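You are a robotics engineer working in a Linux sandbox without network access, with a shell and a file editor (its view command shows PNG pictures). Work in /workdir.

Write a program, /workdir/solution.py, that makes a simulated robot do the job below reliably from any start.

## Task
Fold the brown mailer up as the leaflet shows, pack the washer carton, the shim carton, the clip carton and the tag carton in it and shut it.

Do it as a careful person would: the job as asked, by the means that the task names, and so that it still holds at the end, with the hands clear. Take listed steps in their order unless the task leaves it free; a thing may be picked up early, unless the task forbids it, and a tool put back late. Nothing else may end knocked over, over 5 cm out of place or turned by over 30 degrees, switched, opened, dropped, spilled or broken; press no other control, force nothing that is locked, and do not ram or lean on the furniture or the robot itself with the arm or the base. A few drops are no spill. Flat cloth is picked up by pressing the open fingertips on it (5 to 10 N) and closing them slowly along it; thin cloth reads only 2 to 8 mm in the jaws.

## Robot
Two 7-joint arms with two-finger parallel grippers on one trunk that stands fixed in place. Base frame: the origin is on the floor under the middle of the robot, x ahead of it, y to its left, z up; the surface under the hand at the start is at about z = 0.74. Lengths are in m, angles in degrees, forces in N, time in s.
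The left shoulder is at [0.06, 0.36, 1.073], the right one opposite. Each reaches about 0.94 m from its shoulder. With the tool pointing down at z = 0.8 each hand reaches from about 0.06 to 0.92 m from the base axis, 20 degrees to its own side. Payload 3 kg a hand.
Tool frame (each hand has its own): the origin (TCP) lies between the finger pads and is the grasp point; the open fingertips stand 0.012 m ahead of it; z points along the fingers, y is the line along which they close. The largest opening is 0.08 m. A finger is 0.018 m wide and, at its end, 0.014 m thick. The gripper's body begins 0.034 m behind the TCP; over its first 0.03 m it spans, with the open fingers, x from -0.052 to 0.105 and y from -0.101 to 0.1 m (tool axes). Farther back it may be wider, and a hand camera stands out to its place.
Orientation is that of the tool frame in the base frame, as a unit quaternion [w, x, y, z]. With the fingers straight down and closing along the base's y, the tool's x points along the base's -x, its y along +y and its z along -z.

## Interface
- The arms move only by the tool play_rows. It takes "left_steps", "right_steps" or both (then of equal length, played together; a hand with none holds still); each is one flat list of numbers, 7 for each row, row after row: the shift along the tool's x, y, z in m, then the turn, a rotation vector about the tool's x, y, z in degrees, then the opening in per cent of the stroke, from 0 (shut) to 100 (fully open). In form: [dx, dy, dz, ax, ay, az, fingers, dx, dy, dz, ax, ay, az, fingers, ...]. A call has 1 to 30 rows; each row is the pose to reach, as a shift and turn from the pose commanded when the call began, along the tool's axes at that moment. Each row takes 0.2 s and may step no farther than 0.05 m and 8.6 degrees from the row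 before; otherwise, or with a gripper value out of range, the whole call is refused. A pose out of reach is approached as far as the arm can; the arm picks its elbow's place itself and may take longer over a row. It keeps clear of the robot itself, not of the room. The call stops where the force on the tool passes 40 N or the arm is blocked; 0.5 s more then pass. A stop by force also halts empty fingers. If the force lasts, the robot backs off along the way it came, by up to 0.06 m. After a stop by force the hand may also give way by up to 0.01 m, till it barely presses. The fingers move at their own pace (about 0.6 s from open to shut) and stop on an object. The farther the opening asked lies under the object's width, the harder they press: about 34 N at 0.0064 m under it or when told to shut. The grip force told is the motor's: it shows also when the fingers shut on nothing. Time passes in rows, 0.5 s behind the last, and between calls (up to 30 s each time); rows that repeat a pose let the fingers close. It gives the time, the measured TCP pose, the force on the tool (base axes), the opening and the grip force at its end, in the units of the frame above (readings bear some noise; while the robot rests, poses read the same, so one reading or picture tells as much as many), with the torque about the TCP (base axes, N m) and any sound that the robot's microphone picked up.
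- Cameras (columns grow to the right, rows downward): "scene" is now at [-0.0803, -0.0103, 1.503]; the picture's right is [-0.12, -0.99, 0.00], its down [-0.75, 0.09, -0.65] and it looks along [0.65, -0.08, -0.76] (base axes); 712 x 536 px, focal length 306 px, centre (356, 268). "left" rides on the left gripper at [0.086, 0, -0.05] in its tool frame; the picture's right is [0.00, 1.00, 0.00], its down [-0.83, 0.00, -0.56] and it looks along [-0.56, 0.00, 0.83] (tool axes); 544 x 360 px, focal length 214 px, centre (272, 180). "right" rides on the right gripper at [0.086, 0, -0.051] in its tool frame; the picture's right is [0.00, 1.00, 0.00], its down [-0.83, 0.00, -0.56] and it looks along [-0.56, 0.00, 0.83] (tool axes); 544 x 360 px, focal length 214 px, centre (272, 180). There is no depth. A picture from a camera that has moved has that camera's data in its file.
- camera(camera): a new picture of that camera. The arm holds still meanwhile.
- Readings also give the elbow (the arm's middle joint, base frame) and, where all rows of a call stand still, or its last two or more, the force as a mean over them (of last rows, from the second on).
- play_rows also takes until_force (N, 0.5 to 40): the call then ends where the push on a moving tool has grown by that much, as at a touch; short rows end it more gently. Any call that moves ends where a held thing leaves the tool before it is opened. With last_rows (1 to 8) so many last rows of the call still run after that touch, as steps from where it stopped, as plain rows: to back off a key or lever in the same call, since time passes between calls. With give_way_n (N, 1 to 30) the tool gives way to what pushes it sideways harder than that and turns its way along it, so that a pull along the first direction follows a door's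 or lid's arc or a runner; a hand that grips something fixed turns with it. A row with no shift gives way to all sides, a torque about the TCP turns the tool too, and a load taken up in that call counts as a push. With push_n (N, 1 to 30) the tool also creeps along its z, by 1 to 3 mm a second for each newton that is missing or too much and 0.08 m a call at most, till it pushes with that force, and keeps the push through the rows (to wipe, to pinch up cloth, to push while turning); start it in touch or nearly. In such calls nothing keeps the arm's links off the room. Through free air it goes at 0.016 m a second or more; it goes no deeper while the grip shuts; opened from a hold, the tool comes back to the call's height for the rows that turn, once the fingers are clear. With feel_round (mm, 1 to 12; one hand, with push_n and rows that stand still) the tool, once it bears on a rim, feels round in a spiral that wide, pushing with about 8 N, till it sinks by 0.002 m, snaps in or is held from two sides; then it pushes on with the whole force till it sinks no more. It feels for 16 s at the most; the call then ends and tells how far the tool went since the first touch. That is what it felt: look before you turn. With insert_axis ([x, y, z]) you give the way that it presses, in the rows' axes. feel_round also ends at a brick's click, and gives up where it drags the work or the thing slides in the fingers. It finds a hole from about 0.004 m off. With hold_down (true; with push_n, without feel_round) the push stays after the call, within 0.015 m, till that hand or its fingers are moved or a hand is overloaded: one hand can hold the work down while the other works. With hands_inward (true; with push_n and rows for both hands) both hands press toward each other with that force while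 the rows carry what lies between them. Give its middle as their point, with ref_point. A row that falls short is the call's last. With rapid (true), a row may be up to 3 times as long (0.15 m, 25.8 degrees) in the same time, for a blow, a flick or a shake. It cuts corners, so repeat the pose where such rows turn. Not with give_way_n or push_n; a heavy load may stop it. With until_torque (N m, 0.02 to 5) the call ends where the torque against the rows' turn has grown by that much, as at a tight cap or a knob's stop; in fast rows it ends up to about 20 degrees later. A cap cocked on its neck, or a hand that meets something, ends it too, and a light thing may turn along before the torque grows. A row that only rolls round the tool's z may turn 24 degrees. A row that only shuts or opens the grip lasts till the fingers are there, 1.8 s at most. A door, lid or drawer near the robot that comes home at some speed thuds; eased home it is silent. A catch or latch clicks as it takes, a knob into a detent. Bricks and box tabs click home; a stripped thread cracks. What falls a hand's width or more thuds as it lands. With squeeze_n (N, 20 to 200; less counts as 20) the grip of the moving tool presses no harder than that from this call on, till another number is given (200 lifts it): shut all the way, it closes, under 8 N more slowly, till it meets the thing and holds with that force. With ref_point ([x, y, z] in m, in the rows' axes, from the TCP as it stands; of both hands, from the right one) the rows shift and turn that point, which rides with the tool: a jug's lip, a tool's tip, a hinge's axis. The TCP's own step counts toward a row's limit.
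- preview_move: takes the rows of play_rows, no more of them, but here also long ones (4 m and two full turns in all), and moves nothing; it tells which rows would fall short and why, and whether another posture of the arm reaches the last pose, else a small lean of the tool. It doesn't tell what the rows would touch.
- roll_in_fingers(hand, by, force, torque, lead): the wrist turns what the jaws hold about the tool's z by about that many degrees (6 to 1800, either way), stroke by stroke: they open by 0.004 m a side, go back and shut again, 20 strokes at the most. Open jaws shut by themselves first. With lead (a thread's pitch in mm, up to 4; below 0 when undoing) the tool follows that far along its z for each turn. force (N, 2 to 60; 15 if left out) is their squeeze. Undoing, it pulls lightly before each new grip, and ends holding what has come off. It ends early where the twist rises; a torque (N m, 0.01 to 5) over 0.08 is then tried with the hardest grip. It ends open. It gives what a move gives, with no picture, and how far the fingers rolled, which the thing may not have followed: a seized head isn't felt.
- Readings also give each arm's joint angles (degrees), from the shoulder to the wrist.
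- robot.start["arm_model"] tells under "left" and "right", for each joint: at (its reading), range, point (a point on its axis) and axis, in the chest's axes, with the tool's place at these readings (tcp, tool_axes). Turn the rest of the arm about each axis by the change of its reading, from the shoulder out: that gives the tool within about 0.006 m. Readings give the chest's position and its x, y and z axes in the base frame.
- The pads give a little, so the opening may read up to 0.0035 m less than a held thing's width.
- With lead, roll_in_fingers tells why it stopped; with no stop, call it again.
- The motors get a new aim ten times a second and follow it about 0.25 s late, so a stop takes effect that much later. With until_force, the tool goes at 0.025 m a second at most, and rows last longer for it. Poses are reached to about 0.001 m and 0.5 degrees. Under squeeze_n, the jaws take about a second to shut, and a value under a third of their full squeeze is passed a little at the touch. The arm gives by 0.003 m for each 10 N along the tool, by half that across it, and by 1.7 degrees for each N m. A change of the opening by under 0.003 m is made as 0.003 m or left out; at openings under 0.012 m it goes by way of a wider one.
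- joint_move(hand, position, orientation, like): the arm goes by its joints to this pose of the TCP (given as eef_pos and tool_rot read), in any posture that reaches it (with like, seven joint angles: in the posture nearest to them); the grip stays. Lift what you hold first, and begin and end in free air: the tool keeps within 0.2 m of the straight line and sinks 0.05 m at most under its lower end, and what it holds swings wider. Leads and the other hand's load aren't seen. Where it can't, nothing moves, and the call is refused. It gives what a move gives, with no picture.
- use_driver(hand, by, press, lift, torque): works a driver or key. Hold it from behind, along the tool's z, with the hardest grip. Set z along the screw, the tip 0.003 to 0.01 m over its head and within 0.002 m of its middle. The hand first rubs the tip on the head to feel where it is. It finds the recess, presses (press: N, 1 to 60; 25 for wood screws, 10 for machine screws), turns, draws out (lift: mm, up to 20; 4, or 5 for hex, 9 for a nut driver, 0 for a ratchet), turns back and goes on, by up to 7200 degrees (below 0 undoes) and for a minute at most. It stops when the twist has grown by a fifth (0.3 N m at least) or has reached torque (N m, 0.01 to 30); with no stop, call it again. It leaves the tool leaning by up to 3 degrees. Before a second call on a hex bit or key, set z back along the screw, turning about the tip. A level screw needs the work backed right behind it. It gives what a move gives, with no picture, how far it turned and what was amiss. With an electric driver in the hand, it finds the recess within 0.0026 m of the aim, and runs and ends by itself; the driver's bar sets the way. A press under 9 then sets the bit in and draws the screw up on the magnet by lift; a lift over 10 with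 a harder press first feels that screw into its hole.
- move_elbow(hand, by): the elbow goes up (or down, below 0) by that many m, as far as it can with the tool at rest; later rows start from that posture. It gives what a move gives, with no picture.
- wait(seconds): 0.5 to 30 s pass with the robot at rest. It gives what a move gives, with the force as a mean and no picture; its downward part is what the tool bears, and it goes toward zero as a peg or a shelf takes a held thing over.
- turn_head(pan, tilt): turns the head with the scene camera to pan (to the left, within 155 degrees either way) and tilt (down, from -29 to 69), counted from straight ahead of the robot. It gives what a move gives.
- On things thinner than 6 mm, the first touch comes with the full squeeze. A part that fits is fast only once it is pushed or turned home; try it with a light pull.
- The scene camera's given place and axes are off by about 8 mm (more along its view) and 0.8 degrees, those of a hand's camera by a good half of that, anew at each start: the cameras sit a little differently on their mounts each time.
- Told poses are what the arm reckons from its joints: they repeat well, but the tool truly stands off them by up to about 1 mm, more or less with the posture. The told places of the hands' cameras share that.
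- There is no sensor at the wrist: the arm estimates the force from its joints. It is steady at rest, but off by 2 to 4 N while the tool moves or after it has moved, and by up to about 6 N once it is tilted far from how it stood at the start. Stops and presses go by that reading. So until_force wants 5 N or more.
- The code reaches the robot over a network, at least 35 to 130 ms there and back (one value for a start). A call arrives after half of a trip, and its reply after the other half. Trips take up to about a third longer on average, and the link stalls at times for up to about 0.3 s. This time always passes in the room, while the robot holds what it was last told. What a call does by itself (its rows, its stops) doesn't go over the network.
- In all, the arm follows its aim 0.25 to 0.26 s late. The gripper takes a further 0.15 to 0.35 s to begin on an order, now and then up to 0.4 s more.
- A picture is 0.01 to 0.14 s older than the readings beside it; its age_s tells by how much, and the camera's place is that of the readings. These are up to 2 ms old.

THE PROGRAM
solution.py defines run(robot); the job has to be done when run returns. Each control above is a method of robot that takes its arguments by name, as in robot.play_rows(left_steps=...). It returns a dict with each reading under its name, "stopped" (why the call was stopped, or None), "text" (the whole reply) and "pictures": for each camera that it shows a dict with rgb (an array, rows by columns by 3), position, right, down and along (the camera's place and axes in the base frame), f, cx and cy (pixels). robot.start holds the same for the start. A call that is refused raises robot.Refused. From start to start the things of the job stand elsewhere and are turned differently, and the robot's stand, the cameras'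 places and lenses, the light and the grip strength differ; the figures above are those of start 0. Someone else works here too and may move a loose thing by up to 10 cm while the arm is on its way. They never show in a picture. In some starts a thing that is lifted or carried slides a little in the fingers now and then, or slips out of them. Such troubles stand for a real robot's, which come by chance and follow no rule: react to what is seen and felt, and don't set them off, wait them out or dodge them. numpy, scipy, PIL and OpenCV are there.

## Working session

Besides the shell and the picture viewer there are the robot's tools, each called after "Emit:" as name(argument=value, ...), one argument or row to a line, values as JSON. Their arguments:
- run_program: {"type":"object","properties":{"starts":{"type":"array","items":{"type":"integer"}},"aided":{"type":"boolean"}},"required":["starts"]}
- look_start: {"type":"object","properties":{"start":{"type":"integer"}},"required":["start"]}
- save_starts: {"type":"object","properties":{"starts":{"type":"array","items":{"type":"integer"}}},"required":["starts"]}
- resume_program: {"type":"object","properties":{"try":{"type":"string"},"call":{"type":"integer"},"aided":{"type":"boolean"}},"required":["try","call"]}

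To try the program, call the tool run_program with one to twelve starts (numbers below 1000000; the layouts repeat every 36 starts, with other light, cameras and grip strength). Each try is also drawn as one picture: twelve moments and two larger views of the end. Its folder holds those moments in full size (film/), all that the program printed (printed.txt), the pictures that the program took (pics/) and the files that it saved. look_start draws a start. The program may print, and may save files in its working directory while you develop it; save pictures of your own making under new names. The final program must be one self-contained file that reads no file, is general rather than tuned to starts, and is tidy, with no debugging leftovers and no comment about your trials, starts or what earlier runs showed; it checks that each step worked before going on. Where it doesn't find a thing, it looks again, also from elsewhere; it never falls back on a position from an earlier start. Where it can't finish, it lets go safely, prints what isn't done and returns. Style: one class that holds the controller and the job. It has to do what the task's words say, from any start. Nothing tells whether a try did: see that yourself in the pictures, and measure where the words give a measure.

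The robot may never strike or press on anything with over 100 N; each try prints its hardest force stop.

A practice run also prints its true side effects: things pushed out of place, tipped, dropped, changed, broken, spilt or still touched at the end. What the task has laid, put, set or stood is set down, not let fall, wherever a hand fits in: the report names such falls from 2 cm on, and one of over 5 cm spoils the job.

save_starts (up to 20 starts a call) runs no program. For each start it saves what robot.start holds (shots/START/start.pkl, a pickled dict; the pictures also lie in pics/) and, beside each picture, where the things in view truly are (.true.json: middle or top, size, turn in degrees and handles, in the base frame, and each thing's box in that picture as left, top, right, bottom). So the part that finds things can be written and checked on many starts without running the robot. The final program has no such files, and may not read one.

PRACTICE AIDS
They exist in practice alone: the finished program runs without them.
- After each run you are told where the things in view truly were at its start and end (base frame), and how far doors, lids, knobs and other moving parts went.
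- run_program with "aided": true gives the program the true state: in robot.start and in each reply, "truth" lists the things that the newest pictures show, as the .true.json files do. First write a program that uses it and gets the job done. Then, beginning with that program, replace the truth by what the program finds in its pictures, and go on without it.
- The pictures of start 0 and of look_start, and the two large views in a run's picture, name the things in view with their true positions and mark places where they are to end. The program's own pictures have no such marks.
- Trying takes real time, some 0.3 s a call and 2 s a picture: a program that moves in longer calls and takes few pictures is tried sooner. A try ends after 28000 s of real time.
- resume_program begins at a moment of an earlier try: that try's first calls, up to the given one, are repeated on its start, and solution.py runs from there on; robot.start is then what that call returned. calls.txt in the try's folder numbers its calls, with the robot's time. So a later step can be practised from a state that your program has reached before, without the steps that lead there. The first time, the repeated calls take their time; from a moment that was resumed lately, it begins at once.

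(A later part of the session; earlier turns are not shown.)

```bash
cd /workdir && cat src/f_fold.py
```

```text
    # ------------------------------------------------------------------ bringing the blank to the edge

    def corner_grip(self, side, back, clear, height):
        """Shut fingers standing in the inner corner between a side panel and an ear."""
        return self.at((side * (163.5 + clear), back * (69.5 + clear), height), -Z, -Y, 0)

    def gliding_height(self, side):
        """Feels for the table, and tells how high the fingertips have to be to just clear it."""
        above = self.goal[side]
        self.move({side: shifted(above, -7 * Z)}, step=0.6, dwell=2, until_force=6)
        x, _, z = self.measured(side).p - TIP
        self.move({side: above})
        return z - TABLE + 0.8 if x > self.edge else 1.4

    def slide_blank(self, origin, yaw):
        """Cages the flat blank by two opposite inner corners and slides it over the table."""
        lean = 1 if wrap(self.yaw + 90) + wrap(yaw + 90) < 0 else -1

        def both(clear, heights):
            return {side: self.corner_grip(side, side * lean, clear, heights[side]) for side in HAND}

        for side, pose in both(9, dict.fromkeys(HAND, 200)).items():
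            self.swing(side, pose, "down")
        self.move(both(9, dict.fromkeys(HAND, 70)))
        self.confirm_place([self.look(hand) for hand in HAND.values()], 5)
        self.move(both(9, dict.fromkeys(HAND, 5)), step=18)
        heights = {side: self.gliding_height(side) for side in HAND}
        if max(heights.values()) > 2.6:
            raise Setback("a finger landed on something beside the blank")
        self.move(both(9, heights), dwell=1)
        self.move(both(0, heights), step=2, dwell=1)
        start, start_yaw = self.origin, self.yaw
        ways = {side: [] for side in HAND}
        for share in np.linspace(0, 1, 13)[1:]:
            self.origin = start + share * (origin - start)
            self.yaw = start_yaw + share * wrap(yaw - start_yaw)
            for side, pose in both(0, heights).items():
                ways[side].append(pose)
        self.move(ways, step=7, twist=2.5, dwell=1)
        self.move(both(6, heights), step=3)
        self.move(both(6, dict.fromkeys(HAND, 150)))
        if self.locate([self.look(hand) for hand in HAND.values()]) > 15:
            raise Setback("the flat mailer did not follow the fingers")

    # ------------------------------------------------------------------ front wall

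    def front_grip(self, angle, lift=0.0, gap=0.0, hold=None):
        """A hand pinching the front wall from its free edge, the wall standing at this angle."""
        side, u, d = hold or self.hold
        return self.at(np.array([u, -FLOOR, SKIN + lift]) + d * ray(180 - angle),
                       ray(-angle), side * X, gap, TCP)

    def front_fork(self, angle, slant, depth, gap, over):
        """Open jaws slanted over the free edge of the front wall, which stands at this angle."""
        edge = np.array([-60, -FLOOR, SKIN]) + WALL * ray(180 - angle) - SKIN * ray(90 - angle)
        tip = edge + (gap / 2 - over) * ray(90 - slant) + depth * ray(-slant)
        return self.at(tip, ray(-slant), -X, gap)

    def fork_front(self):
        """Takes the front wall, which hangs over the table's edge, with the left hand."""
        self.rest(LEFT)
        ready = self.front_fork(0, 44, -28, 54, -12)
        self.swing(LEFT, shifted(ready, 130 * Z), "fork")
        self.move({LEFT: ready})
        self.confirm_place([self.look("right")], 8)
        self.move({LEFT: [self.front_fork(0, 48, depth, 54, over) for depth, over in ((-8, 10), (8, 10), (22, 8))]},
                  step=8)
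        self.move({LEFT: self.front_fork(3, 24, 23, 50, 4)}, twist=5)
        self.move({LEFT: self.front_fork(10, 24, 24, 20, 3)}, step=10)
        hold = (LEFT, -60.0, 49.0)
        self.move({LEFT: [self.front_fork(18, 24, 25, 10, 1), self.front_grip(24, hold=hold)]}, step=5, dwell=4)
        self.check_pinch(LEFT, "front wall")
        self.hold, self.fold["front"] = hold, 24.0
        self.locate([self.look("right")])

    def hold_front(self, side):
        """Has this hand pinch the raised front wall, and the other let go of it."""
        if self.hold and self.hold[0] == side:
            return
        if not self.hold:
            self.read_folds(self.size_up(), {"front": range(20, 100, 2)})
        angle, u = self.fold["front"], self.hold[1] + side * 128 if self.hold else side * 60.0
        self.swing(side, self.front_grip(angle, gap=32, hold=(side, side * 150, 190)), "wall")
        self.move({side: [self.front_grip(angle, gap=32, hold=(side, u, height)) for height in (110, 54)]}, step=20)
        self.jaws(side, 0)
        self.check_pinch(side, "front wall")
        self.let_go_front()
        self.hold = (side, u, 54.0)

    def let_go_front(self):
        if self.hold:
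            (side, u, _), self.hold = self.hold, None
            self.jaws(side, 10)
            self.jaws(side, 28)
            self.move({side: [self.front_grip(self.fold["front"], gap=28, hold=(side, *spot))
                              for spot in ((u, 110), (side * 170, 190))]}, step=25)

    def reseat_front(self):
        """Sets the held mailer down and takes the front wall anew, since it may have slid in the fingers."""
        side, u, _ = self.hold
        self.check_pinch(side, "front wall")
        with suppress(Setback):
            self.turn_front(self.fold["front"])
        self.jaws(side, 10)
        self.hold = (side, u, 52.0)
        self.move({side: self.front_grip(self.fold["front"], gap=10)}, step=5)
        self.jaws(side, 0)
        self.check_pinch(side, "front wall")

    def turn_front(self, end):
        angles = np.linspace(self.fold["front"], end, int(abs(end - self.fold["front"]) // 12) + 2)[1:]
        self.fold["front"] = end
        self.move({self.hold[0]: [self.front_grip(angle) for angle in angles]}, twist=6)

    def carry_to(self, x):
        """Slides the mailer by its held front wall to this distance from the robot."""
        self.origin, self.yaw = np.array([x, self.bench, TABLE]), -90.0
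        self.move({self.hold[0]: self.front_grip(self.fold["front"])}, step=15, twist=5, dwell=1)

    # ------------------------------------------------------------------ back wall

    def wing_grip(self, floor, back, lid, gap, u=112.0):
        """The right hand at the flat right wing; the angles are those of the panels to the table."""
        spot = np.array([u, -FLOOR, SKIN]) + 2 * FLOOR * ray(floor) + WALL * ray(back) + 42 * ray(lid)
        c, s = cos_sin(20)
        return self.at(spot, -c * X - s * ray(lid), ray(lid), gap, TCP)

    def raise_back(self):
        """Tips the blank over the table's edge to get hold of a wing, and lifts the back wall by it."""
        overhang, tilt = 45.0, 32.0
        back, lid = self.fold["back"], self.fold["back"] + self.fold["lid"]

        def tipped(pose, angle):
            c, s = cos_sin(angle)
            return shifted(pose, self.axes @ np.array([0, overhang * (1 - c), -overhang * s]))

        def beside_wing(u):
            return tipped(self.wing_grip(tilt, tilt + back, tilt + lid, 64, u), tilt)

        self.carry_to(self.edge + FLOOR - overhang)
        self.locate([self.look("right")])
        self.swing(RIGHT, shifted(beside_wing(215), 86 * Z), "flap")
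        self.move({LEFT: [tipped(self.front_grip(80), angle) for angle in (10, 20, tilt)], RIGHT: beside_wing(190)},
                  dwell=1)
        self.move({RIGHT: beside_wing(112)}, step=20)
        self.jaws(RIGHT, 0)
        self.check_pinch(RIGHT, "lid wing")
        self.fold["back"] = 60.0
        stages = [np.maximum(stage, stage[0] + np.array([0, back, lid]))
                  for stage in ((15, 40, 40), (0, 60, 60), (0, 90, 85), (0, 110, 85), (0, 128, 85))]
        self.move({LEFT: [tipped(self.front_grip(76), stage[0]) for stage in stages],
                   RIGHT: [tipped(self.wing_grip(*stage, 0), stage[0]) for stage in stages]},
                  step=8, twist=4)
        self.fold["front"] = 76

    def crease_back(self, depth=160):
        """Presses the back wall far over by the held wing, so that it springs back to upright."""
        self.move({LEFT: self.front_grip(66), RIGHT: self.wing_grip(0, 136, 85, 0)}, step=4, twist=4)
        self.fold["front"] = 66
        asked = 136.0
        for _ in range(40):
            _, v, w = self.local(self.measured(RIGHT).p) - 42 * ray(85)
            if np.degrees(np.arctan2(w - SKIN, v - FLOOR)) >= depth:
                break
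            push = self.force(RIGHT)[2]
            if push < 24:
                asked = min(depth + 10, asked + (3 if push < 16 else 1.5))
            self.move({RIGHT: self.wing_grip(0, asked, 85, 0)}, step=2, dwell=2)
        self.wait(6)
        self.move({RIGHT: [self.wing_grip(0, *angles, 0) for angles in ((135, 88), (115, 100), (104, 106))]},
                  step=10, twist=4, dwell=15)
        self.move({RIGHT: self.wing_grip(0, 93, 80, 0)}, step=10, twist=4, dwell=1)
        self.jaws(RIGHT, 48)
        self.move({RIGHT: self.wing_grip(0, 93, 80, 48, u=220)}, step=20)
        self.fold.update({"back": 89.0, "lid": -18.0, "back ear+": -35.0, "back ear-": -35.0})

    # ------------------------------------------------------------------ ears and side walls

    def flank(self, side, u, v, w, gap):
        """A hand reaching in from one side, nearly level, its jaws closing along v."""
        return self.at((side * u, v, w), inward(side, 72), Z, gap)

    def fold_ear(self, side, end):
        """Sweeps an ear in and squeezes it against its wall; end is +1 at the back, -1 in front."""
        def pose(u, inner, gap, w=40):
            return self.flank(side, u, end * (inner + gap / 2), w, gap)

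        behind = 119 if end > 0 else 99
        self.move({side: [pose(180, behind, 50, 80), pose(165, behind, 50), pose(126, behind, 50)]})
        sweep = []
        for angle in (-30, 0, 25, 45, 60, 75, 90):
            c, s = cos_sin(angle)
            inner = FLOOR - 42 * s + SKIN * c + 14
            gap = 50 if angle < 50 else max(62 - inner + (90 - angle) / 3, 20)
            sweep.append(pose(95 + 42 * c + SKIN * s + 2 * (angle > 0), inner, gap))
        self.move({side: sweep}, step=10)
        self.move({side: [pose(97, 31, 37), pose(70, 31, 37)]}, step=8, dwell=1)
        self.move({side: pose(70, 44, 17)}, step=3, dwell=3)
        self.wait(5)
        self.move({side: [pose(70, 31, 32), pose(125, 31, 32), pose(170, 31, 32, 70)]}, step=12)
        self.fold[part("back ear" if end > 0 else "front ear", side)] = 90.0

    def raise_side(self, side):
        """Lifts the mailer a little, hooks a finger under the side panel and bends it upright."""
        def hook(u, v, w):
            return self.at((side * u, v, w), inward(side, 50), Z, 60, np.array([9, 0, 12]))

        def arc(angle):
            c, s = cos_sin(angle)
            return hook(98 + 115 * c, -81 + angle / 6, 115 * s)

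        self.move({-side: self.front_grip(90, lift=30), side: hook(255, -81, 60)}, step=20)
        self.move({side: [hook(245, -81, 17), hook(213, -81, 17)]}, step=15)
        self.check_pinch(-side, "front wall")
        self.move({-side: [self.front_grip(90, lift) for lift in (20, 0, 0)],
                   side: [arc(angle) for angle in (15, 25, 35)]}, step=10)
        self.move({side: [arc(angle) for angle in (45, 55, 65, 75, 82, 88)]}, step=12, dwell=8)
        self.move({side: [arc(75), arc(60), hook(230, -67, 110)]})
        self.fold[part("side", side)] = 50.0

    def rolling_grip(self, side, u, w, tilt, gap):
        """A hand astride the side wall, given by the tip of its inner finger."""
        c, s = cos_sin(tilt)
        return self.at((side * (u + gap / 2 * c), 0, w - gap / 2 * s), inward(side, tilt), -Y, gap)

    def roll_side(self, side):
        """Pushes the side panel upright and rolls its lining over the ears."""
        if self.fold[part("lining", side)]:
            ways = [([(235, 150, 20, 55), (140, 140, 50, 80), (125, 89, 50, 80)], 25),
                    ([(89, 96, 50, 80), (69, 106, 50, 80), (50, 110, 50, 80), (49, 70, 20, 55)], 10)]
        else:
            ways = [([(235, 150, 20, 55), (235, 110, 20, 55), (215, 75, 20, 55)], 30),
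                    ([(112 + 112 * c, 112 * s, 20, 55) for c, s in map(cos_sin, (45, 60, 75, 90))], 15),
                    ([(u, w, 20, 55) for u, w in ((92, 108), (72, 98), (57, 84), (49, 70))], 12)]
        for way, step in ways:
            self.move({side: [self.rolling_grip(side, *stage) for stage in way]}, step=step)
        self.fold.update({part(name, side): 90.0 for name in ("side", "rim", "lining")})

    def lock_side(self, side):
        """Folds the lining down and works its tabs into the floor's slots. Tells whether both clicked."""
        middle = 94.5

        def astride(w, gap, tilt=0.0, out=0.0):
            return self.at((side * (middle + out), 0, w), inward(side, tilt), -Y, gap)

        way = ((49, 70, 20, 55), (55, 52, 10, 46), (62, 38, 3, 39), (64, 24, 0, 37))
        self.move({side: [self.rolling_grip(side, *stage) for stage in way]}, step=6)
        for _ in range(3):
            # Jaws that lean outward lift the lining as they shut, so that its tabs do not wedge on the floor.
            self.move({side: astride(25, 30, -10, -6.5)}, step=4, twist=4, dwell=3)
            unloaded = self.force(-side)
            self.move({side: astride(25, 0, -10, 1)}, step=2, dwell=5)
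            self.move({side: astride(25, 0)}, twist=3, dwell=2)
            # Jaws that are off the wall's middle push the box sideways against the holding hand.
            middle -= np.clip((self.force(-side) - unloaded) @ self.axes @ (side * X) / 2.5, -4, 4)
            if self.measured(side).gap < 11:
                break
        for w in (18, 17, 18.5, 16, 17.5, 15):
            # Under the palm's press, shutting and opening the jaws sweeps the tabs over their slots.
            self.move({side: astride(25, 14)}, step=3, dwell=3)
            self.move({side: astride(w, 14)}, step=2, dwell=2)
            self.move({side: astride(w, 0)}, dwell=5)
            self.move({side: astride(w - 2, 13)}, dwell=5)
            if self.sounds.count("click") >= 2:
                self.move({side: astride(12, 13)}, step=2, dwell=8)
                break
        self.move({side: astride(25, 13)}, step=3)
        self.jaws(side, 25)
        self.move({side: [astride(110, 25), astride(140, 25, out=90)]})
        return self.sounds.count("click") >= 2
```

```bash
cd /workdir && sh mk.sh x0 && python3 lint.py; wc -l solution.py; awk 'length>120' solution.py | wc -l; cp solution.py final_113.py; cat chk.py | head -40
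```

```text
undefined set()
attrs set()
1631 solution.py
0
import sys,glob
from PIL import Image, ImageDraw
run=sys.argv[1]
ds=sorted(glob.glob(f'runs/{run}_start*'))
W,H=250,170
out=Image.new('RGB',(W*6,H*((len(ds)*3+5)//6)))
k=0
for d in ds:
    fs=sorted(glob.glob(d+'/film/*.png'))
    for f in (fs[8],fs[9],fs[-1]):
        im=Image.open(f); w,h=im.size
        box=(int(w*.30),int(h*.33),int(w*.68),int(h*.66)) if f!=fs[-1] else (int(w*.15),int(h*.22),int(w*.80),int(h*.70))
        c=im.crop(box).resize((W,H),Image.LANCZOS)
        ImageDraw.Draw(c).text((2,2),d.split('start')[1]+' '+f.split('/')[-1],fill='yellow')
        out.paste(c,(W*(k%6),H*(k//6))); k+=1
out.save('m1.png')
```

Emit:
run_program(
  starts=[215,216,217,218,219,220,221,222,223,224,225,226],
  aided=false,
)

```text
start 215: the program ran to its end; ended at 895 s after 475 calls; force stops 0; side effects: none; picture: runs/113_start215/film.png
truly, at the start (base frame, m): brown mailer middle [0.512, -0.067, 0.741], turned -91.0 degrees; washer carton middle [0.43, 0.306, 0.749], turned -19.0 degrees; brown mailer inside top [0.516, -0.067, 0.743], turned -91.0 degrees; shim carton middle [0.653, 0.313, 0.749], turned 29.0 degrees; clip carton middle [0.427, -0.343, 0.749], turned 45.0 degrees; tag carton middle [0.661, -0.352, 0.749], turned -31.0 degrees; knurled nut middle [0.488, -0.415, 0.749], turned -90.0 degrees; clamp strap middle [0.563, -0.45, 0.746], turned -90.0 degrees; brown mailer right inner wall middle [0.509, -0.266, 0.741], turned to 0.0 degrees (shut 90.0, open 0.0); heel block middle [0.648, -0.42, 0.75], turned -90.0 degrees; tee bolt middle [0.648, -0.485, 0.776], turned -90.0 degrees; brown mailer right wall top middle [0.509, -0.231, 0.741], turned to 0.0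 degrees (shut 90.0, open 0.0); thick washer middle [0.488, -0.485, 0.744], turned -90.0 degrees; brown mailer left inner wall middle [0.516, 0.133, 0.741], turned to 0.0 degrees (shut 90.0, open 0.0); brown mailer left wall top middle [0.515, 0.098, 0.741], turned to 0.0 degrees (shut 90.0, open 0.0); brown mailer left outer wall middle [0.515, 0.063, 0.741], turned to -0.0 degrees (shut 90.0, open 0.0)
truly, at the end (base frame, m): knurled nut middle [0.488, -0.415, 0.749], turned -90.0 degrees; thick washer middle [0.488, -0.485, 0.744], turned -90.0 degrees; clamp strap middle [0.563, -0.45, 0.746], turned -90.0 degrees; brown mailer left wall top middle [0.444, 0.098, 0.805], turned to 87.8 degrees (shut 90.0, open 0.0); brown mailer right wall top middle [0.446, -0.092, 0.805], turned to 88.3 degrees (shut 90.0, open 0.0); tee bolt middle [0.648, -0.485, 0.776], turned -90.0 degrees; heel block middle [0.648, -0.42, 0.75], turned -90.0 degrees; die holder middle [0.443, -0.66, 0.749], turned -90.0 degrees; brown mailer left outer wall middle [0.444, 0.102, 0.773], turned to 89.6 degrees (shut 90.0, open 0.0); brown mailer left inner wall middle [0.444, 0.094, 0.774], turned to 91.5 degrees (shut 90.0, open 0.0); brown mailer right outer wall middle [0.446, -0.095, 0.773], turned to 89.6 degrees (shut 90.0, open 0.0); brown mailer left lid wing middle [0.445, 0.086, 0.78], turned to 100.6 degrees (shut 90.0, open 0.0); brown mailer right inner wall middle [0.446, -0.088, 0.774], turned to 91.0 degrees (shut 90.0, open 0.0); brown mailer right lid wing middle [0.447, -0.081, 0.78], turned to 98.2 degrees (shut 90.0, open 0.0); slotted bolster middle [0.589, -0.66, 0.76], turned -90.0 degrees
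truly, parts that move: brown mailer right inner wall turns from 90 (shut) to 0 (open) degrees: 0 at the start, 0 to 117.1 on the way, 91 at the end; brown mailer right wall top turns from 90 (shut) to 0 (open) degrees: 0 at the start, 0 to 99.2 on the way, 88.3 at the end; brown mailer left inner wall turns from 90 (shut) to 0 (open) degrees: 0 at the start, 0 to 119.2 on the way, 91.5 at the end; brown mailer left wall top turns from 90 (shut) to 0 (open) degrees: 0 at the start, 0 to 99.3 on the way, 87.8 at the end; brown mailer left outer wall turns from 90 (shut) to 0 (open) degrees: -0 at the start, -0 to 90.4 on the way, 89.6 at the end; brown mailer right outer wall turns from 90 (shut) to 0 (open) degrees: -0 at the start, -0 to 90.4 on the way, 89.6 at the end; brown mailer right back ear turns from 90 (shut) to 0 (open) degrees: 0 at the start, -67.1 to 152.7 on the way, 89.5 at the end; brown mailer right front ear turns from 90 (shut) to 0 (open) degrees: -0 at the start, -0 to 153.2 on the way, 89.5 at the end
The mailer is packed and shut.

start 216: the program ran to its end; ended at 862 s after 474 calls; force stops 0; side effects: none; picture: runs/113_start216/film.png
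truly, at the start (base frame, m): brown mailer middle [0.487, -0.1, 0.741], turned -85.0 degrees; washer carton middle [0.525, 0.219, 0.749], turned -28.0 degrees; brown mailer inside top [0.491, -0.099, 0.743], turned -85.0 degrees; shim carton middle [0.692, 0.153, 0.749], turned -98.0 degrees; clip carton middle [0.646, -0.391, 0.749], turned -133.0 degrees; tag carton middle [0.691, -0.298, 0.749], turned -19.0 degrees; brown mailer left lid wing middle [0.657, 0.026, 0.741], turned to 0.0 degrees (shut 90.0, open 0.0); brown mailer left back ear middle [0.565, 0.029, 0.741], turned to 0.0 degrees (shut 90.0, open 0.0); brown mailer left inner wall middle [0.469, 0.099, 0.741], turned to 0.0 degrees (shut 90.0, open 0.0); brown mailer right wall top middle [0.502, -0.264, 0.741], turned to 0.0 degrees (shut 90.0, open 0.0); brown mailer right inner wall middle [0.505, -0.298, 0.741], turned to 0.0 degrees (shut 90.0, open 0.0); brown mailer right outer wall middle [0.499, -0.229, 0.741], turned to -0.0 degrees (shut 90.0, open 0.0); brown mailer left wall top middle [0.472, 0.065, 0.741], turned to 0.0 degrees (shut 90.0, open 0.0); brown mailer right back ear middle [0.587, -0.212, 0.741], turned to 0.0 degrees (shut 90.0, open 0.0); brown mailer left outer wall middle [0.475, 0.03, 0.741], turned to -0.0 degrees (shut 90.0, open 0.0); brown mailer right front ear middle [0.409, -0.228, 0.741], turned to -0.0 degrees (shut 90.0, open 0.0)
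truly, at the end (base frame, m): knurled nut middle [0.488, -0.465, 0.749], turned -90.0 degrees; thick washer middle [0.488, -0.535, 0.744], turned -90.0 degrees; brown mailer right wall top middle [0.436, -0.145, 0.805], turned to 88.1 degrees (shut 90.0, open 0.0); clamp strap middle [0.563, -0.5, 0.746], turned -90.0 degrees; brown mailer right outer wall middle [0.436, -0.149, 0.773], turned to 89.6 degrees (shut 90.0, open 0.0); brown mailer right inner wall middle [0.437, -0.142, 0.774], turned to 91.2 degrees (shut 90.0, open 0.0); brown mailer right lid wing middle [0.437, -0.133, 0.779], turned to 100.0 degrees (shut 90.0, open 0.0); heel block middle [0.648, -0.47, 0.75], turned -90.0 degrees; tee bolt middle [0.648, -0.535, 0.776], turned -90.0 degrees; brown mailer lid middle [0.438, -0.05, 0.802], turned to 91.2 degrees (shut 90.0, open 0.0); brown mailer left wall top middle [0.439, 0.045, 0.805], turned to 88.0 degrees (shut 90.0, open 0.0); die holder middle [0.443, -0.71, 0.749], turned -90.0 degrees; brown mailer front wall middle [0.378, -0.05, 0.773], turned to 89.6 degrees (shut 90.0, open 0.0)
truly, parts that move: brown mailer left lid wing turns from 90 (shut) to 0 (open) degrees: 0 at the start, 0 to 171.6 on the way, 101.2 at the end; brown mailer left back ear turns from 90 (shut) to 0 (open) degrees: 0 at the start, -36.8 to 153 on the way, 89.5 at the end; brown mailer left inner wall turns from 90 (shut) to 0 (open) degrees: 0 at the start, 0 to 112.6 on the way, 91.4 at the end; brown mailer right wall top turns from 90 (shut) to 0 (open) degrees: 0 at the start, 0 to 99.2 on the way, 88.1 at the end; brown mailer right inner wall turns from 90 (shut) to 0 (open) degrees: 0 at the start, 0 to 114.1 on the way, 91.2 at the end; brown mailer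 right outer wall turns from 90 (shut) to 0 (open) degrees: -0 at the start, -0 to 90.4 on the way, 89.6 at the end; brown mailer left wall top turns from 90 (shut) to 0 (open) degrees: 0 at the start, 0 to 99.4 on the way, 88 at the end; brown mailer right back ear turns from 90 (shut) to 0 (open) degrees: 0 at the start, -66.7 to 154.1 on the way, 89.5 at the end
The mailer is packed and shut.

start 217: the program ran to its end; ended at 895 s after 485 calls; force stops 0; side effects: none; picture: runs/113_start217/film.png
truly, at the start (base frame, m): brown mailer middle [0.471, -0.068, 0.741], turned -81.0 degrees; washer carton middle [0.541, 0.259, 0.749], turned -9.0 degrees; brown mailer inside top [0.475, -0.067, 0.743], turned -81.0 degrees; shim carton middle [0.729, 0.132, 0.749], turned 34.0 degrees; clip carton middle [0.507, -0.363, 0.749], turned 49.0 degrees; tag carton middle [0.604, -0.283, 0.749], turned 141.0 degrees; brown mailer left inner wall middle [0.44, 0.129, 0.741], turned to 0.0 degrees (shut 90.0, open 0.0); brown mailer left back ear middle [0.54, 0.066, 0.741], turned to 0.0 degrees (shut 90.0, open 0.0); brown mailer left wall top middle [0.446, 0.095, 0.741], turned to 0.0 degrees (shut 90.0, open 0.0); brown mailer left lid wing middle [0.632, 0.07, 0.741], turned to 0.0 degrees (shut 90.0, open 0.0); brown mailer left outer wall middle [0.451, 0.061, 0.741], turned to -0.0 degrees (shut 90.0, open 0.0); brown mailer right inner wall middle [0.503, -0.264, 0.741], turned to 0.0 degrees (shut 90.0, open 0.0); brown mailer right wall top middle [0.497, -0.23, 0.741], turned to 0.0 degrees (shut 90.0, open 0.0); brown mailer right front ear middle [0.402, -0.201, 0.741], turned to -0.0 degrees (shut 90.0, open 0.0); brown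 mailer right outer wall middle [0.492, -0.196, 0.741], turned to -0.0 degrees (shut 90.0, open 0.0); brown mailer left front ear middle [0.364, 0.038, 0.741], turned to -0.0 degrees (shut 90.0, open 0.0)
truly, at the end (base frame, m): knurled nut middle [0.488, -0.465, 0.749], turned -90.0 degrees; thick washer middle [0.488, -0.535, 0.744], turned -90.0 degrees; clamp strap middle [0.563, -0.5, 0.746], turned -90.0 degrees; brown mailer right wall top middle [0.439, -0.127, 0.805], turned to 88.5 degrees (shut 90.0, open 0.0); brown mailer right outer wall middle [0.439, -0.131, 0.773], turned to 89.6 degrees (shut 90.0, open 0.0); brown mailer right inner wall middle [0.439, -0.123, 0.774], turned to 90.8 degrees (shut 90.0, open 0.0); brown mailer right lid wing middle [0.44, -0.115, 0.779], turned to 99.2 degrees (shut 90.0, open 0.0); heel block middle [0.648, -0.47, 0.75], turned -90.0 degrees; tee bolt middle [0.648, -0.535, 0.776], turned -90.0 degrees; brown mailer left wall top middle [0.442, 0.063, 0.805], turned to 87.5 degrees (shut 90.0, open 0.0); die holder middle [0.443, -0.71, 0.749], turned -90.0 degrees; brown mailer left outer wall middle [0.442, 0.066, 0.773], turned to 89.6 degrees (shut 90.0, open 0.0); brown mailer left inner wall middle [0.442, 0.059, 0.774], turned to 91.8 degrees (shut 90.0, open 0.0); brown mailer left lid wing middle [0.443, 0.051, 0.779], turned to 100.4 degrees (shut 90.0, open 0.0); brown mailer lid middle [0.441, -0.032, 0.802], turned to 91.5 degrees (shut 90.0, open 0.0)
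truly, parts that move: brown mailer left inner wall turns from 90 (shut) to 0 (open) degrees: 0 at the start, -0.3 to 120 on the way, 91.8 at the end; brown mailer left back ear turns from 90 (shut) to 0 (open) degrees: 0 at the start, -36.3 to 153.7 on the way, 89.5 at the end; brown mailer left wall top turns from 90 (shut) to 0 (open) degrees: 0 at the start, 0 to 99.3 on the way, 87.5 at the end; brown mailer left lid wing turns from 90 (shut) to 0 (open) degrees: 0 at the start, 0 to 169.9 on the way, 100.4 at the end; brown mailer left outer wall turns from 90 (shut) to 0 (open) degrees: -0 at the start, -2.1 to 90.4 on the way, 89.6 at the end; brown mailer right inner wall turns from 90 (shut) to 0 (open) degrees: 0 at the start, 0 to 119.2 on the way, 90.8 at the end; brown mailer right wall top turns from 90 (shut) to 0 (open) degrees: 0 at the start, -0.4 to 95.6 on the way, 88.5 at the end; brown mailer right front ear turns from 90 (shut) to 0 (open) degrees: -0 at the start, -0 to 153.8 on the way, 89.5 at the end
The mailer is packed and shut.

start 218: the program ran to its end; ended at 1004 s after 531 calls; force stops 0; side effects: none; picture: runs/113_start218/film.png
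truly, at the start (base frame, m): brown mailer middle [0.578, -0.107, 0.741], turned -112.0 degrees; washer carton middle [0.461, 0.238, 0.749], turned 35.0 degrees; brown mailer inside top [0.581, -0.109, 0.743], turned -112.0 degrees; shim carton middle [0.552, 0.216, 0.749], turned -171.0 degrees; clip carton middle [0.528, -0.396, 0.749], turned -3.0 degrees; tag carton middle [0.659, -0.375, 0.749], turned -87.0 degrees; brown mailer left inner wall middle [0.651, 0.078, 0.741], turned to 0.0 degrees (shut 90.0, open 0.0); brown mailer left wall top middle [0.638, 0.046, 0.741], turned to 0.0 degrees (shut 90.0, open 0.0); brown mailer left outer wall middle [0.626, 0.014, 0.741], turned to -0.0 degrees (shut 90.0, open 0.0); brown mailer left back ear middle [0.705, -0.027, 0.741], turned to 0.0 degrees (shut 90.0, open 0.0); brown mailer left front ear middle [0.539, 0.038, 0.741], turned to -0.0 degrees (shut 90.0, open 0.0); brown mailer right wall top middle [0.517, -0.261, 0.741], turned to 0.0 degrees (shut 90.0, open 0.0); brown mailer right inner wall middle [0.504, -0.292, 0.741], turned to 0.0 degrees (shut 90.0, open 0.0); brown mailer right outer wall middle [0.53, -0.228, 0.741], turned to -0.0 degrees (shut 90.0, open 0.0); brown mailer right back ear middle [0.616, -0.253, 0.741], turned to 0.0 degrees (shut 90.0, open 0.0); brown mailer right front ear middle [0.45, -0.187, 0.741], turned to -0.0 degrees (shut 90.0, open 0.0)
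truly, at the end (base frame, m): knurled nut middle [0.538, -0.465, 0.749], turned -90.0 degrees; thick washer middle [0.538, -0.535, 0.744], turned -90.0 degrees; brown mailer right wall top middle [0.504, -0.143, 0.805], turned to 89.9 degrees (shut 90.0, open 0.0); brown mailer right outer wall middle [0.504, -0.146, 0.773], turned to 89.6 degrees (shut 90.0, open 0.0); clamp strap middle [0.613, -0.5, 0.746], turned -90.0 degrees; brown mailer right inner wall middle [0.504, -0.139, 0.774], turned to 89.4 degrees (shut 90.0, open 0.0); brown mailer right lid wing middle [0.504, -0.131, 0.78], turned to 98.9 degrees (shut 90.0, open 0.0); heel block middle [0.698, -0.47, 0.75], turned -90.0 degrees; brown mailer left wall top middle [0.494, 0.047, 0.805], turned to 86.7 degrees (shut 90.0, open 0.0); brown mailer lid middle [0.5, -0.048, 0.803], turned to 91.2 degrees (shut 90.0, open 0.0); die holder middle [0.493, -0.71, 0.749], turned -90.0 degrees; tee bolt middle [0.698, -0.535, 0.776], turned -90.0 degrees; brown mailer front wall middle [0.44, -0.051, 0.773], turned to 89.8 degrees (shut 90.0, open 0.0)
truly, parts that move: brown mailer left inner wall turns from 90 (shut) to 0 (open) degrees: 0 at the start, 0 to 119.7 on the way, 92.6 at the end; brown mailer left wall top turns from 90 (shut) to 0 (open) degrees: 0 at the start, 0 to 99.2 on the way, 86.7 at the end; brown mailer left outer wall turns from 90 (shut) to 0 (open) degrees: -0 at the start, -0.9 to 90.4 on the way, 89.6 at the end; brown mailer left back ear turns from 90 (shut) to 0 (open) degrees: 0 at the start, -32.1 to 157.7 on the way, 89.5 at the end; brown mailer left front ear turns from 90 (shut) to 0 (open) degrees: -0 at the start, -0 to 158 on the way, 89.5 at the end; brown mailer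 right wall top turns from 90 (shut) to 0 (open) degrees: 0 at the start, -0.4 to 92.6 on the way, 89.9 at the end; brown mailer right inner wall turns from 90 (shut) to 0 (open) degrees: 0 at the start, 0 to 119.8 on the way, 89.4 at the end; brown mailer right outer wall turns from 90 (shut) to 0 (open) degrees: -0 at the start, -0 to 91.1 on the way, 89.6 at the end
The mailer is packed and shut.

start 219: the program ran to its end; ended at 909 s after 497 calls; force stops 0; side effects: none; picture: runs/113_start219/film.png
truly, at the start (base frame, m): brown mailer middle [0.481, -0.072, 0.741], turned -106.0 degrees; washer carton middle [0.428, 0.152, 0.749], turned -130.0 degrees; brown mailer inside top [0.484, -0.074, 0.743], turned -106.0 degrees; shim carton middle [0.676, 0.182, 0.749], turned -156.0 degrees; clip carton middle [0.451, -0.4, 0.749], turned -139.0 degrees; tag carton middle [0.694, -0.316, 0.749], turned 32.0 degrees; brown mailer right inner wall middle [0.426, -0.264, 0.741], turned to 0.0 degrees (shut 90.0, open 0.0); brown mailer right wall top middle [0.435, -0.231, 0.741], turned to 0.0 degrees (shut 90.0, open 0.0); brown mailer right outer wall middle [0.445, -0.197, 0.741], turned to -0.0 degrees (shut 90.0, open 0.0); brown mailer right back ear middle [0.533, -0.214, 0.741], turned to 0.0 degrees (shut 90.0, open 0.0); brown mailer left inner wall middle [0.536, 0.119, 0.741], turned to 0.0 degrees (shut 90.0, open 0.0); brown mailer left wall top middle [0.526, 0.086, 0.741], turned to 0.0 degrees (shut 90.0, open 0.0); brown mailer right front ear middle [0.361, -0.164, 0.741], turned to -0.0 degrees (shut 90.0, open 0.0); brown mailer right lid wing middle [0.623, -0.228, 0.741], turned to 0.0 degrees (shut 90.0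, open 0.0); brown mailer left outer wall middle [0.517, 0.052, 0.741], turned to -0.0 degrees (shut 90.0, open 0.0); brown mailer left back ear middle [0.6, 0.019, 0.741], turned to 0.0 degrees (shut 90.0, open 0.0)
truly, at the end (base frame, m): brown mailer right wall top middle [0.448, -0.188, 0.805], turned to 88.1 degrees (shut 90.0, open 0.0); knurled nut middle [0.488, -0.515, 0.749], turned -90.0 degrees; brown mailer right outer wall middle [0.448, -0.191, 0.773], turned to 89.6 degrees (shut 90.0, open 0.0); brown mailer right inner wall middle [0.447, -0.184, 0.774], turned to 91.2 degrees (shut 90.0, open 0.0); brown mailer right lid wing middle [0.448, -0.176, 0.78], turned to 100.4 degrees (shut 90.0, open 0.0); thick washer middle [0.488, -0.585, 0.744], turned -90.0 degrees; clamp strap middle [0.563, -0.55, 0.746], turned -90.0 degrees; brown mailer lid middle [0.445, -0.093, 0.803], turned to 91.2 degrees (shut 90.0, open 0.0); brown mailer front wall middle [0.385, -0.095, 0.773], turned to 89.7 degrees (shut 90.0, open 0.0); brown mailer tuck flap middle [0.388, -0.095, 0.773], turned to 88.4 degrees (shut 90.0, open 0.0); heel block middle [0.648, -0.52, 0.75], turned -90.0 degrees; brown mailer back wall middle [0.503, -0.091, 0.773], turned to 90.7 degrees (shut 90.0, open 0.0); tee bolt middle [0.648, -0.585, 0.776], turned -90.0 degrees
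truly, parts that move: brown mailer right inner wall turns from 90 (shut) to 0 (open) degrees: 0 at the start, 0 to 115.6 on the way, 91.2 at the end; brown mailer right wall top turns from 90 (shut) to 0 (open) degrees: 0 at the start, 0 to 99 on the way, 88.1 at the end; brown mailer right outer wall turns from 90 (shut) to 0 (open) degrees: -0 at the start, -0 to 90.4 on the way, 89.6 at the end; brown mailer right back ear turns from 90 (shut) to 0 (open) degrees: 0 at the start, -63.3 to 152.9 on the way, 89.5 at the end; brown mailer left inner wall turns from 90 (shut) to 0 (open) degrees: 0 at the start, 0 to 118.7 on the way, 91.6 at the end; brown mailer left wall top turns from 90 (shut) to 0 (open) degrees: 0 at the start, 0 to 99.3 on the way, 87.8 at the end; brown mailer right front ear turns from 90 (shut) to 0 (open) degrees: -0 at the start, -0 to 152.3 on the way, 89.5 at the end; brown mailer right lid wing turns from 90 (shut) to 0 (open) degrees: 0 at the start, -8.9 to 169.6 on the way, 100.4 at the end
The mailer is packed and shut.

start 220: the program ran to its end; ended at 800 s after 475 calls; force stops 0; side effects: none; picture: runs/113_start220/film.png
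truly, at the start (base frame, m): brown mailer middle [0.527, 0.123, 0.741], turned -104.0 degrees; washer carton middle [0.69, 0.323, 0.749], turned -43.0 degrees; brown mailer inside top [0.531, 0.122, 0.743], turned -104.0 degrees; shim carton middle [0.8, 0.296, 0.749], turned 166.0 degrees; clip carton middle [0.532, -0.225, 0.749], turned 148.0 degrees; tag carton middle [0.62, -0.138, 0.749], turned -158.0 degrees; brown mailer left inner wall middle [0.574, 0.316, 0.741], turned to 0.0 degrees (shut 90.0, open 0.0); brown mailer left wall top middle [0.566, 0.283, 0.741], turned to 0.0 degrees (shut 90.0, open 0.0); brown mailer left outer wall middle [0.558, 0.249, 0.741], turned to -0.0 degrees (shut 90.0, open 0.0); brown mailer left back ear middle [0.643, 0.22, 0.741], turned to 0.0 degrees (shut 90.0, open 0.0); brown mailer right lid wing middle [0.677, -0.027, 0.741], turned to 0.0 degrees (shut 90.0, open 0.0); brown mailer right back ear middle [0.586, -0.016, 0.741], turned to 0.0 degrees (shut 90.0, open 0.0); brown mailer left front ear middle [0.469, 0.262, 0.741], turned to -0.0 degrees (shut 90.0, open 0.0); knurled nut middle [0.538, -0.315, 0.749], turned -90.0 degrees; brown mailer right inner wall middle [0.481, -0.071, 0.741], turned to 0.0 degrees (shut 90.0, open 0.0); heel block middle [0.698, -0.32, 0.75], turned -90.0 degrees
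truly, at the end (base frame, m): brown mailer middle [0.488, 0.064, 0.741], turned -90.0 degrees; washer carton middle [0.512, 0.1, 0.752], turned -90.0 degrees; brown mailer inside top [0.492, 0.064, 0.743], turned -90.0 degrees; shim carton middle [0.468, 0.1, 0.752], turned 90.0 degrees; clip carton middle [0.51, 0.029, 0.752], turned 90.0 degrees; tag carton middle [0.486, -0.068, 0.749], turned 89.0 degrees; thick washer middle [0.538, -0.385, 0.744], turned -90.0 degrees; knurled nut middle [0.538, -0.315, 0.749], turned -90.0 degrees; brown mailer left lid wing middle [0.568, 0.174, 0.859], turned to 0.1 degrees (shut 90.0, open 0.0); die holder middle [0.493, -0.56, 0.749], turned -90.0 degrees; brown mailer left wall top middle [0.488, 0.159, 0.805], turned to 88.6 degrees (shut 90.0, open 0.0); brown mailer left outer wall middle [0.488, 0.163, 0.773], turned to 89.6 degrees (shut 90.0, open 0.0); brown mailer left inner wall middle [0.488, 0.156, 0.774], turned to 90.8 degrees (shut 90.0, open 0.0); clamp strap middle [0.613, -0.35, 0.746], turned -90.0 degrees; brown mailer tuck flap middle [0.596, 0.064, 0.939], turned to 0.0 degrees (shut 90.0, open 0.0); slotted bolster middle [0.639, -0.56, 0.76], turned -90.0 degrees
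truly, parts that move: brown mailer left inner wall turns from 90 (shut) to 0 (open) degrees: 0 at the start, 0 to 119.3 on the way, 90.8 at the end; brown mailer left wall top turns from 90 (shut) to 0 (open) degrees: 0 at the start, -0.1 to 99.3 on the way, 88.6 at the end; brown mailer left outer wall turns from 90 (shut) to 0 (open) degrees: -0 at the start, -0 to 90.4 on the way, 89.6 at the end; brown mailer left back ear turns from 90 (shut) to 0 (open) degrees: 0 at the start, -39.1 to 153.6 on the way, 89.5 at the end; brown mailer right lid wing turns from 90 (shut) to 0 (open) degrees: 0 at the start, -1.6 to 0.3 on the way, 0.3 at the end; brown mailer right back ear turns from 90 (shut) to 0 (open) degrees: 0 at the start, -69.9 to 154.9 on the way, 89.5 at the end; brown mailer left front ear turns from 90 (shut) to 0 (open) degrees: -0 at the start, -0 to 154.7 on the way, 89.5 at the end; brown mailer right inner wall turns from 90 (shut) to 0 (open) degrees: 0 at the start, 0 to 118.8 on the way, 92 at the end
Setback: the box is in the arm's way
Setback: the box is in the arm's way
Setback: the box is in the arm's way
Setback: the box is in the arm's way
Setback: the box is in the arm's way
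Setback: the box is in the arm's way
Setback: the box is in the arm's way
Setback: the box is in the arm's way
Not done: packing the tag carton; folding the tuck flap; folding the lid's wings; shutting the lid

start 221: the program ran to its end; ended at 916 s after 493 calls; force stops 1, the hardest at 40 N; side effects: none; picture: runs/113_start221/film.png
truly, at the start (base frame, m): brown mailer middle [0.513, 0.038, 0.741], turned -110.0 degrees; washer carton middle [0.43, 0.309, 0.749], turned -153.0 degrees; brown mailer inside top [0.517, 0.036, 0.743], turned -110.0 degrees; shim carton middle [0.552, 0.307, 0.749], turned 14.0 degrees; clip carton middle [0.512, -0.276, 0.749], turned 121.0 degrees; tag carton middle [0.604, -0.277, 0.749], turned 23.0 degrees; brown mailer left inner wall middle [0.581, 0.225, 0.741], turned to 0.0 degrees (shut 90.0, open 0.0); brown mailer left wall top middle [0.569, 0.193, 0.741], turned to 0.0 degrees (shut 90.0, open 0.0); brown mailer left outer wall middle [0.557, 0.16, 0.741], turned to -0.0 degrees (shut 90.0, open 0.0); brown mailer left front ear middle [0.47, 0.182, 0.741], turned to -0.0 degrees (shut 90.0, open 0.0); brown mailer left back ear middle [0.638, 0.121, 0.741], turned to 0.0 degrees (shut 90.0, open 0.0); brown mailer left lid wing middle [0.72, 0.08, 0.741], turned to 0.0 degrees (shut 90.0, open 0.0); brown mailer right lid wing middle [0.644, -0.128, 0.741], turned to 0.0 degrees (shut 90.0, open 0.0); brown mailer front wall middle [0.428, 0.069, 0.741], turned to 0.0 degrees (shut 90.0, open 0.0); brown mailer back wall middle [0.598, 0.007, 0.741], turned to -0.0 degrees (shut 90.0, open 0.0); brown mailer right back ear middle [0.555, -0.107, 0.741], turned to 0.0 degrees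 (shut 90.0, open 0.0)
truly, at the end (base frame, m): knurled nut middle [0.488, -0.415, 0.749], turned -90.0 degrees; thick washer middle [0.488, -0.485, 0.744], turned -90.0 degrees; clamp strap middle [0.563, -0.45, 0.746], turned -90.0 degrees; brown mailer left wall top middle [0.447, 0.103, 0.805], turned to 87.9 degrees (shut 90.0, open 0.0); tee bolt middle [0.648, -0.485, 0.776], turned -90.0 degrees; die holder middle [0.443, -0.66, 0.749], turned -90.0 degrees; heel block middle [0.648, -0.42, 0.75], turned -90.0 degrees; brown mailer right wall top middle [0.449, -0.088, 0.805], turned to 88.6 degrees (shut 90.0, open 0.0); brown mailer left outer wall middle [0.446, 0.106, 0.773], turned to 89.6 degrees (shut 90.0, open 0.0); brown mailer left inner wall middle [0.447, 0.099, 0.774], turned to 91.5 degrees (shut 90.0, open 0.0); brown mailer left lid wing middle [0.448, 0.09, 0.78], turned to 100.0 degrees (shut 90.0, open 0.0); brown mailer right outer wall middle [0.449, -0.091, 0.773], turned to 89.6 degrees (shut 90.0, open 0.0); brown mailer right inner wall middle [0.449, -0.084, 0.774], turned to 90.8 degrees (shut 90.0, open 0.0); brown mailer right lid wing middle [0.45, -0.076, 0.78], turned to 98.3 degrees (shut 90.0, open 0.0); slotted bolster middle [0.589, -0.66, 0.76], turned -90.0 degrees
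truly, parts that move: brown mailer left inner wall turns from 90 (shut) to 0 (open) degrees: 0 at the start, 0 to 117.2 on the way, 91.5 at the end; brown mailer left wall top turns from 90 (shut) to 0 (open) degrees: 0 at the start, 0 to 99.1 on the way, 87.9 at the end; brown mailer left outer wall turns from 90 (shut) to 0 (open) degrees: -0 at the start, -0.3 to 90.4 on the way, 89.6 at the end; brown mailer left front ear turns from 90 (shut) to 0 (open) degrees: -0 at the start, -0 to 154.7 on the way, 89.6 at the end; brown mailer left back ear turns from 90 (shut) to 0 (open) degrees: 0 at the start, -41.4 to 152.2 on the way, 89.5 at the end; brown mailer left lid wing turns from 90 (shut) to 0 (open) degrees: 0 at the start, 0 to 168.8 on the way, 100 at the end; brown mailer right lid wing turns from 90 (shut) to 0 (open) degrees: 0 at the start, -7 to 167.5 on the way, 98.3 at the end; brown mailer front wall turns from 90 (shut) to 0 (open) degrees: 0 at the start, 0 to 125.3 on the way, 89.8 at the end
Setback: stopped in row 2 (left hand): the force on the tool passed its limit at 40 N (the readings are from after the stop); the commanded pose is now the measured one
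The mailer is packed and shut.

start 222: the program ran to its end; ended at 862 s after 467 calls; force stops 0; side effects: none; picture: runs/113_start222/film.png
truly, at the start (base frame, m): brown mailer middle [0.538, 0.083, 0.741], turned -93.0 degrees; washer carton middle [0.574, 0.417, 0.749], turned 176.0 degrees; brown mailer inside top [0.542, 0.082, 0.743], turned -93.0 degrees; shim carton middle [0.66, 0.395, 0.749], turned 130.0 degrees; clip carton middle [0.629, -0.251, 0.749], turned 120.0 degrees; tag carton middle [0.704, -0.128, 0.749], turned -16.0 degrees; brown mailer right inner wall middle [0.525, -0.116, 0.741], turned to 0.0 degrees (shut 90.0, open 0.0); brown mailer right wall top middle [0.528, -0.082, 0.741], turned to 0.0 degrees (shut 90.0, open 0.0); brown mailer right back ear middle [0.619, -0.044, 0.741], turned to 0.0 degrees (shut 90.0, open 0.0); brown mailer right outer wall middle [0.53, -0.047, 0.741], turned to -0.0 degrees (shut 90.0, open 0.0); knurled nut middle [0.538, -0.315, 0.749], turned -90.0 degrees; brown mailer right lid wing middle [0.711, -0.039, 0.741], turned to 0.0 degrees (shut 90.0, open 0.0); brown mailer right front ear middle [0.441, -0.033, 0.741], turned to -0.0 degrees (shut 90.0, open 0.0); heel block middle [0.698, -0.32, 0.75], turned -90.0 degrees; clamp strap middle [0.613, -0.35, 0.746], turned -90.0 degrees; brown mailer left inner wall middle [0.55, 0.281, 0.741], turned to 0.0 degrees (shut 90.0, open 0.0)
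truly, at the end (base frame, m): thick washer middle [0.538, -0.385, 0.744], turned -90.0 degrees; knurled nut middle [0.538, -0.315, 0.749], turned -90.0 degrees; brown mailer left wall top middle [0.498, 0.176, 0.805], turned to 88.1 degrees (shut 90.0, open 0.0); die holder middle [0.493, -0.56, 0.749], turned -90.0 degrees; brown mailer left outer wall middle [0.498, 0.179, 0.773], turned to 89.6 degrees (shut 90.0, open 0.0); brown mailer left inner wall middle [0.498, 0.172, 0.774], turned to 91.3 degrees (shut 90.0, open 0.0); brown mailer left lid wing middle [0.498, 0.164, 0.78], turned to 99.7 degrees (shut 90.0, open 0.0); clamp strap middle [0.613, -0.35, 0.746], turned -90.0 degrees; brown mailer lid middle [0.497, 0.081, 0.803], turned to 90.8 degrees (shut 90.0, open 0.0); brown mailer front wall middle [0.437, 0.082, 0.773], turned to 89.7 degrees (shut 90.0, open 0.0); slotted bolster middle [0.639, -0.56, 0.76], turned -90.0 degrees; tee bolt middle [0.698, -0.385, 0.776], turned -90.0 degrees; heel block middle [0.698, -0.32, 0.75], turned -90.0 degrees
truly, parts that move: brown mailer right inner wall turns from 90 (shut) to 0 (open) degrees: 0 at the start, 0 to 117 on the way, 92.1 at the end; brown mailer right wall top turns from 90 (shut) to 0 (open) degrees: 0 at the start, 0 to 99 on the way, 87.2 at the end; brown mailer right back ear turns from 90 (shut) to 0 (open) degrees: 0 at the start, -70.1 to 151.9 on the way, 89.5 at the end; brown mailer right outer wall turns from 90 (shut) to 0 (open) degrees: -0 at the start, -0.1 to 90.4 on the way, 89.6 at the end; brown mailer right lid wing turns from 90 (shut) to 0 (open) degrees: 0 at the start, -8.9 to 167.8 on the way, 99.4 at the end; brown mailer right front ear turns from 90 (shut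) to 0 (open) degrees: -0 at the start, -0 to 152.2 on the way, 89.5 at the end; brown mailer left inner wall turns from 90 (shut) to 0 (open) degrees: 0 at the start, 0 to 119 on the way, 91.3 at the end; brown mailer back wall turns from 90 (shut) to 0 (open) degrees: -0 at the start, -6.7 to 119.5 on the way, 90.6 at the end
The mailer is packed and shut.

start 223: the program ran to its end; ended at 819 s after 441 calls; force stops 0; side effects: none; picture: runs/113_start223/film.png
truly, at the start (base frame, m): brown mailer middle [0.518, -0.025, 0.741], turned -111.0 degrees; washer carton middle [0.465, 0.27, 0.749], turned 151.0 degrees; brown mailer inside top [0.522, -0.026, 0.743], turned -111.0 degrees; shim carton middle [0.555, 0.292, 0.749], turned -22.0 degrees; clip carton middle [0.397, -0.309, 0.749], turned -82.0 degrees; tag carton middle [0.708, -0.279, 0.749], turned 77.0 degrees; brown mailer right wall top middle [0.46, -0.179, 0.741], turned to 0.0 degrees (shut 90.0, open 0.0); brown mailer right inner wall middle [0.448, -0.211, 0.741], turned to 0.0 degrees (shut 90.0, open 0.0); brown mailer right outer wall middle [0.472, -0.147, 0.741], turned to -0.0 degrees (shut 90.0, open 0.0); brown mailer right back ear middle [0.559, -0.17, 0.741], turned to 0.0 degrees (shut 90.0, open 0.0); brown mailer left front ear middle [0.477, 0.12, 0.741], turned to -0.0 degrees (shut 90.0, open 0.0); brown mailer left inner wall middle [0.588, 0.161, 0.741], turned to 0.0 degrees (shut 90.0, open 0.0); brown mailer left wall top middle [0.576, 0.129, 0.741], turned to 0.0 degrees (shut 90.0, open 0.0); brown mailer left outer wall middle [0.564, 0.097, 0.741], turned to -0.0 degrees (shut 90.0, open 0.0); brown mailer right front ear middle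 [0.392, -0.107, 0.741], turned to -0.0 degrees (shut 90.0, open 0.0); brown mailer right lid wing middle [0.648, -0.192, 0.741], turned to 0.0 degrees (shut 90.0, open 0.0)
truly, at the end (base frame, m): knurled nut middle [0.488, -0.415, 0.749], turned -90.0 degrees; thick washer middle [0.488, -0.485, 0.744], turned -90.0 degrees; clamp strap middle [0.563, -0.45, 0.746], turned -90.0 degrees; brown mailer left wall top middle [0.447, 0.097, 0.805], turned to 87.3 degrees (shut 90.0, open 0.0); brown mailer right wall top middle [0.447, -0.094, 0.805], turned to 89.7 degrees (shut 90.0, open 0.0); tee bolt middle [0.648, -0.485, 0.776], turned -90.0 degrees; heel block middle [0.648, -0.42, 0.75], turned -90.0 degrees; die holder middle [0.443, -0.66, 0.749], turned -90.0 degrees; brown mailer left outer wall middle [0.447, 0.1, 0.773], turned to 89.6 degrees (shut 90.0, open 0.0); brown mailer right outer wall middle [0.447, -0.097, 0.773], turned to 89.6 degrees (shut 90.0, open 0.0); brown mailer left inner wall middle [0.447, 0.093, 0.774], turned to 92.0 degrees (shut 90.0, open 0.0); brown mailer right inner wall middle [0.447, -0.09, 0.774], turned to 89.6 degrees (shut 90.0, open 0.0); brown mailer left lid wing middle [0.448, 0.085, 0.779], turned to 99.2 degrees (shut 90.0, open 0.0); brown mailer right lid wing middle [0.448, -0.082, 0.779], turned to 99.4 degrees (shut 90.0, open 0.0); slotted bolster middle [0.589, -0.66, 0.76], turned -90.0 degrees
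truly, parts that move: brown mailer right wall top turns from 90 (shut) to 0 (open) degrees: 0 at the start, 0 to 99.2 on the way, 89.7 at the end; brown mailer right inner wall turns from 90 (shut) to 0 (open) degrees: 0 at the start, 0 to 108.3 on the way, 89.6 at the end; brown mailer right outer wall turns from 90 (shut) to 0 (open) degrees: -0 at the start, -0 to 90.4 on the way, 89.6 at the end; brown mailer right back ear turns from 90 (shut) to 0 (open) degrees: 0 at the start, -65.4 to 153.4 on the way, 89.5 at the end; brown mailer left front ear turns from 90 (shut) to 0 (open) degrees: -0 at the start, -0 to 154.8 on the way, 89.5 at the end; brown mailer left inner wall turns from 90 (shut) to 0 (open) degrees: 0 at the start, 0 to 112.3 on the way, 92 at the end; brown mailer left wall top turns from 90 (shut) to 0 (open) degrees: 0 at the start, 0 to 99.1 on the way, 87.3 at the end; brown mailer left outer wall turns from 90 (shut) to 0 (open) degrees: -0 at the start, -0.7 to 90.4 on the way, 89.6 at the end
The mailer is packed and shut.

start 224: the program ran to its end; ended at 873 s after 467 calls; force stops 0; side effects: none; picture: runs/113_start224/film.png
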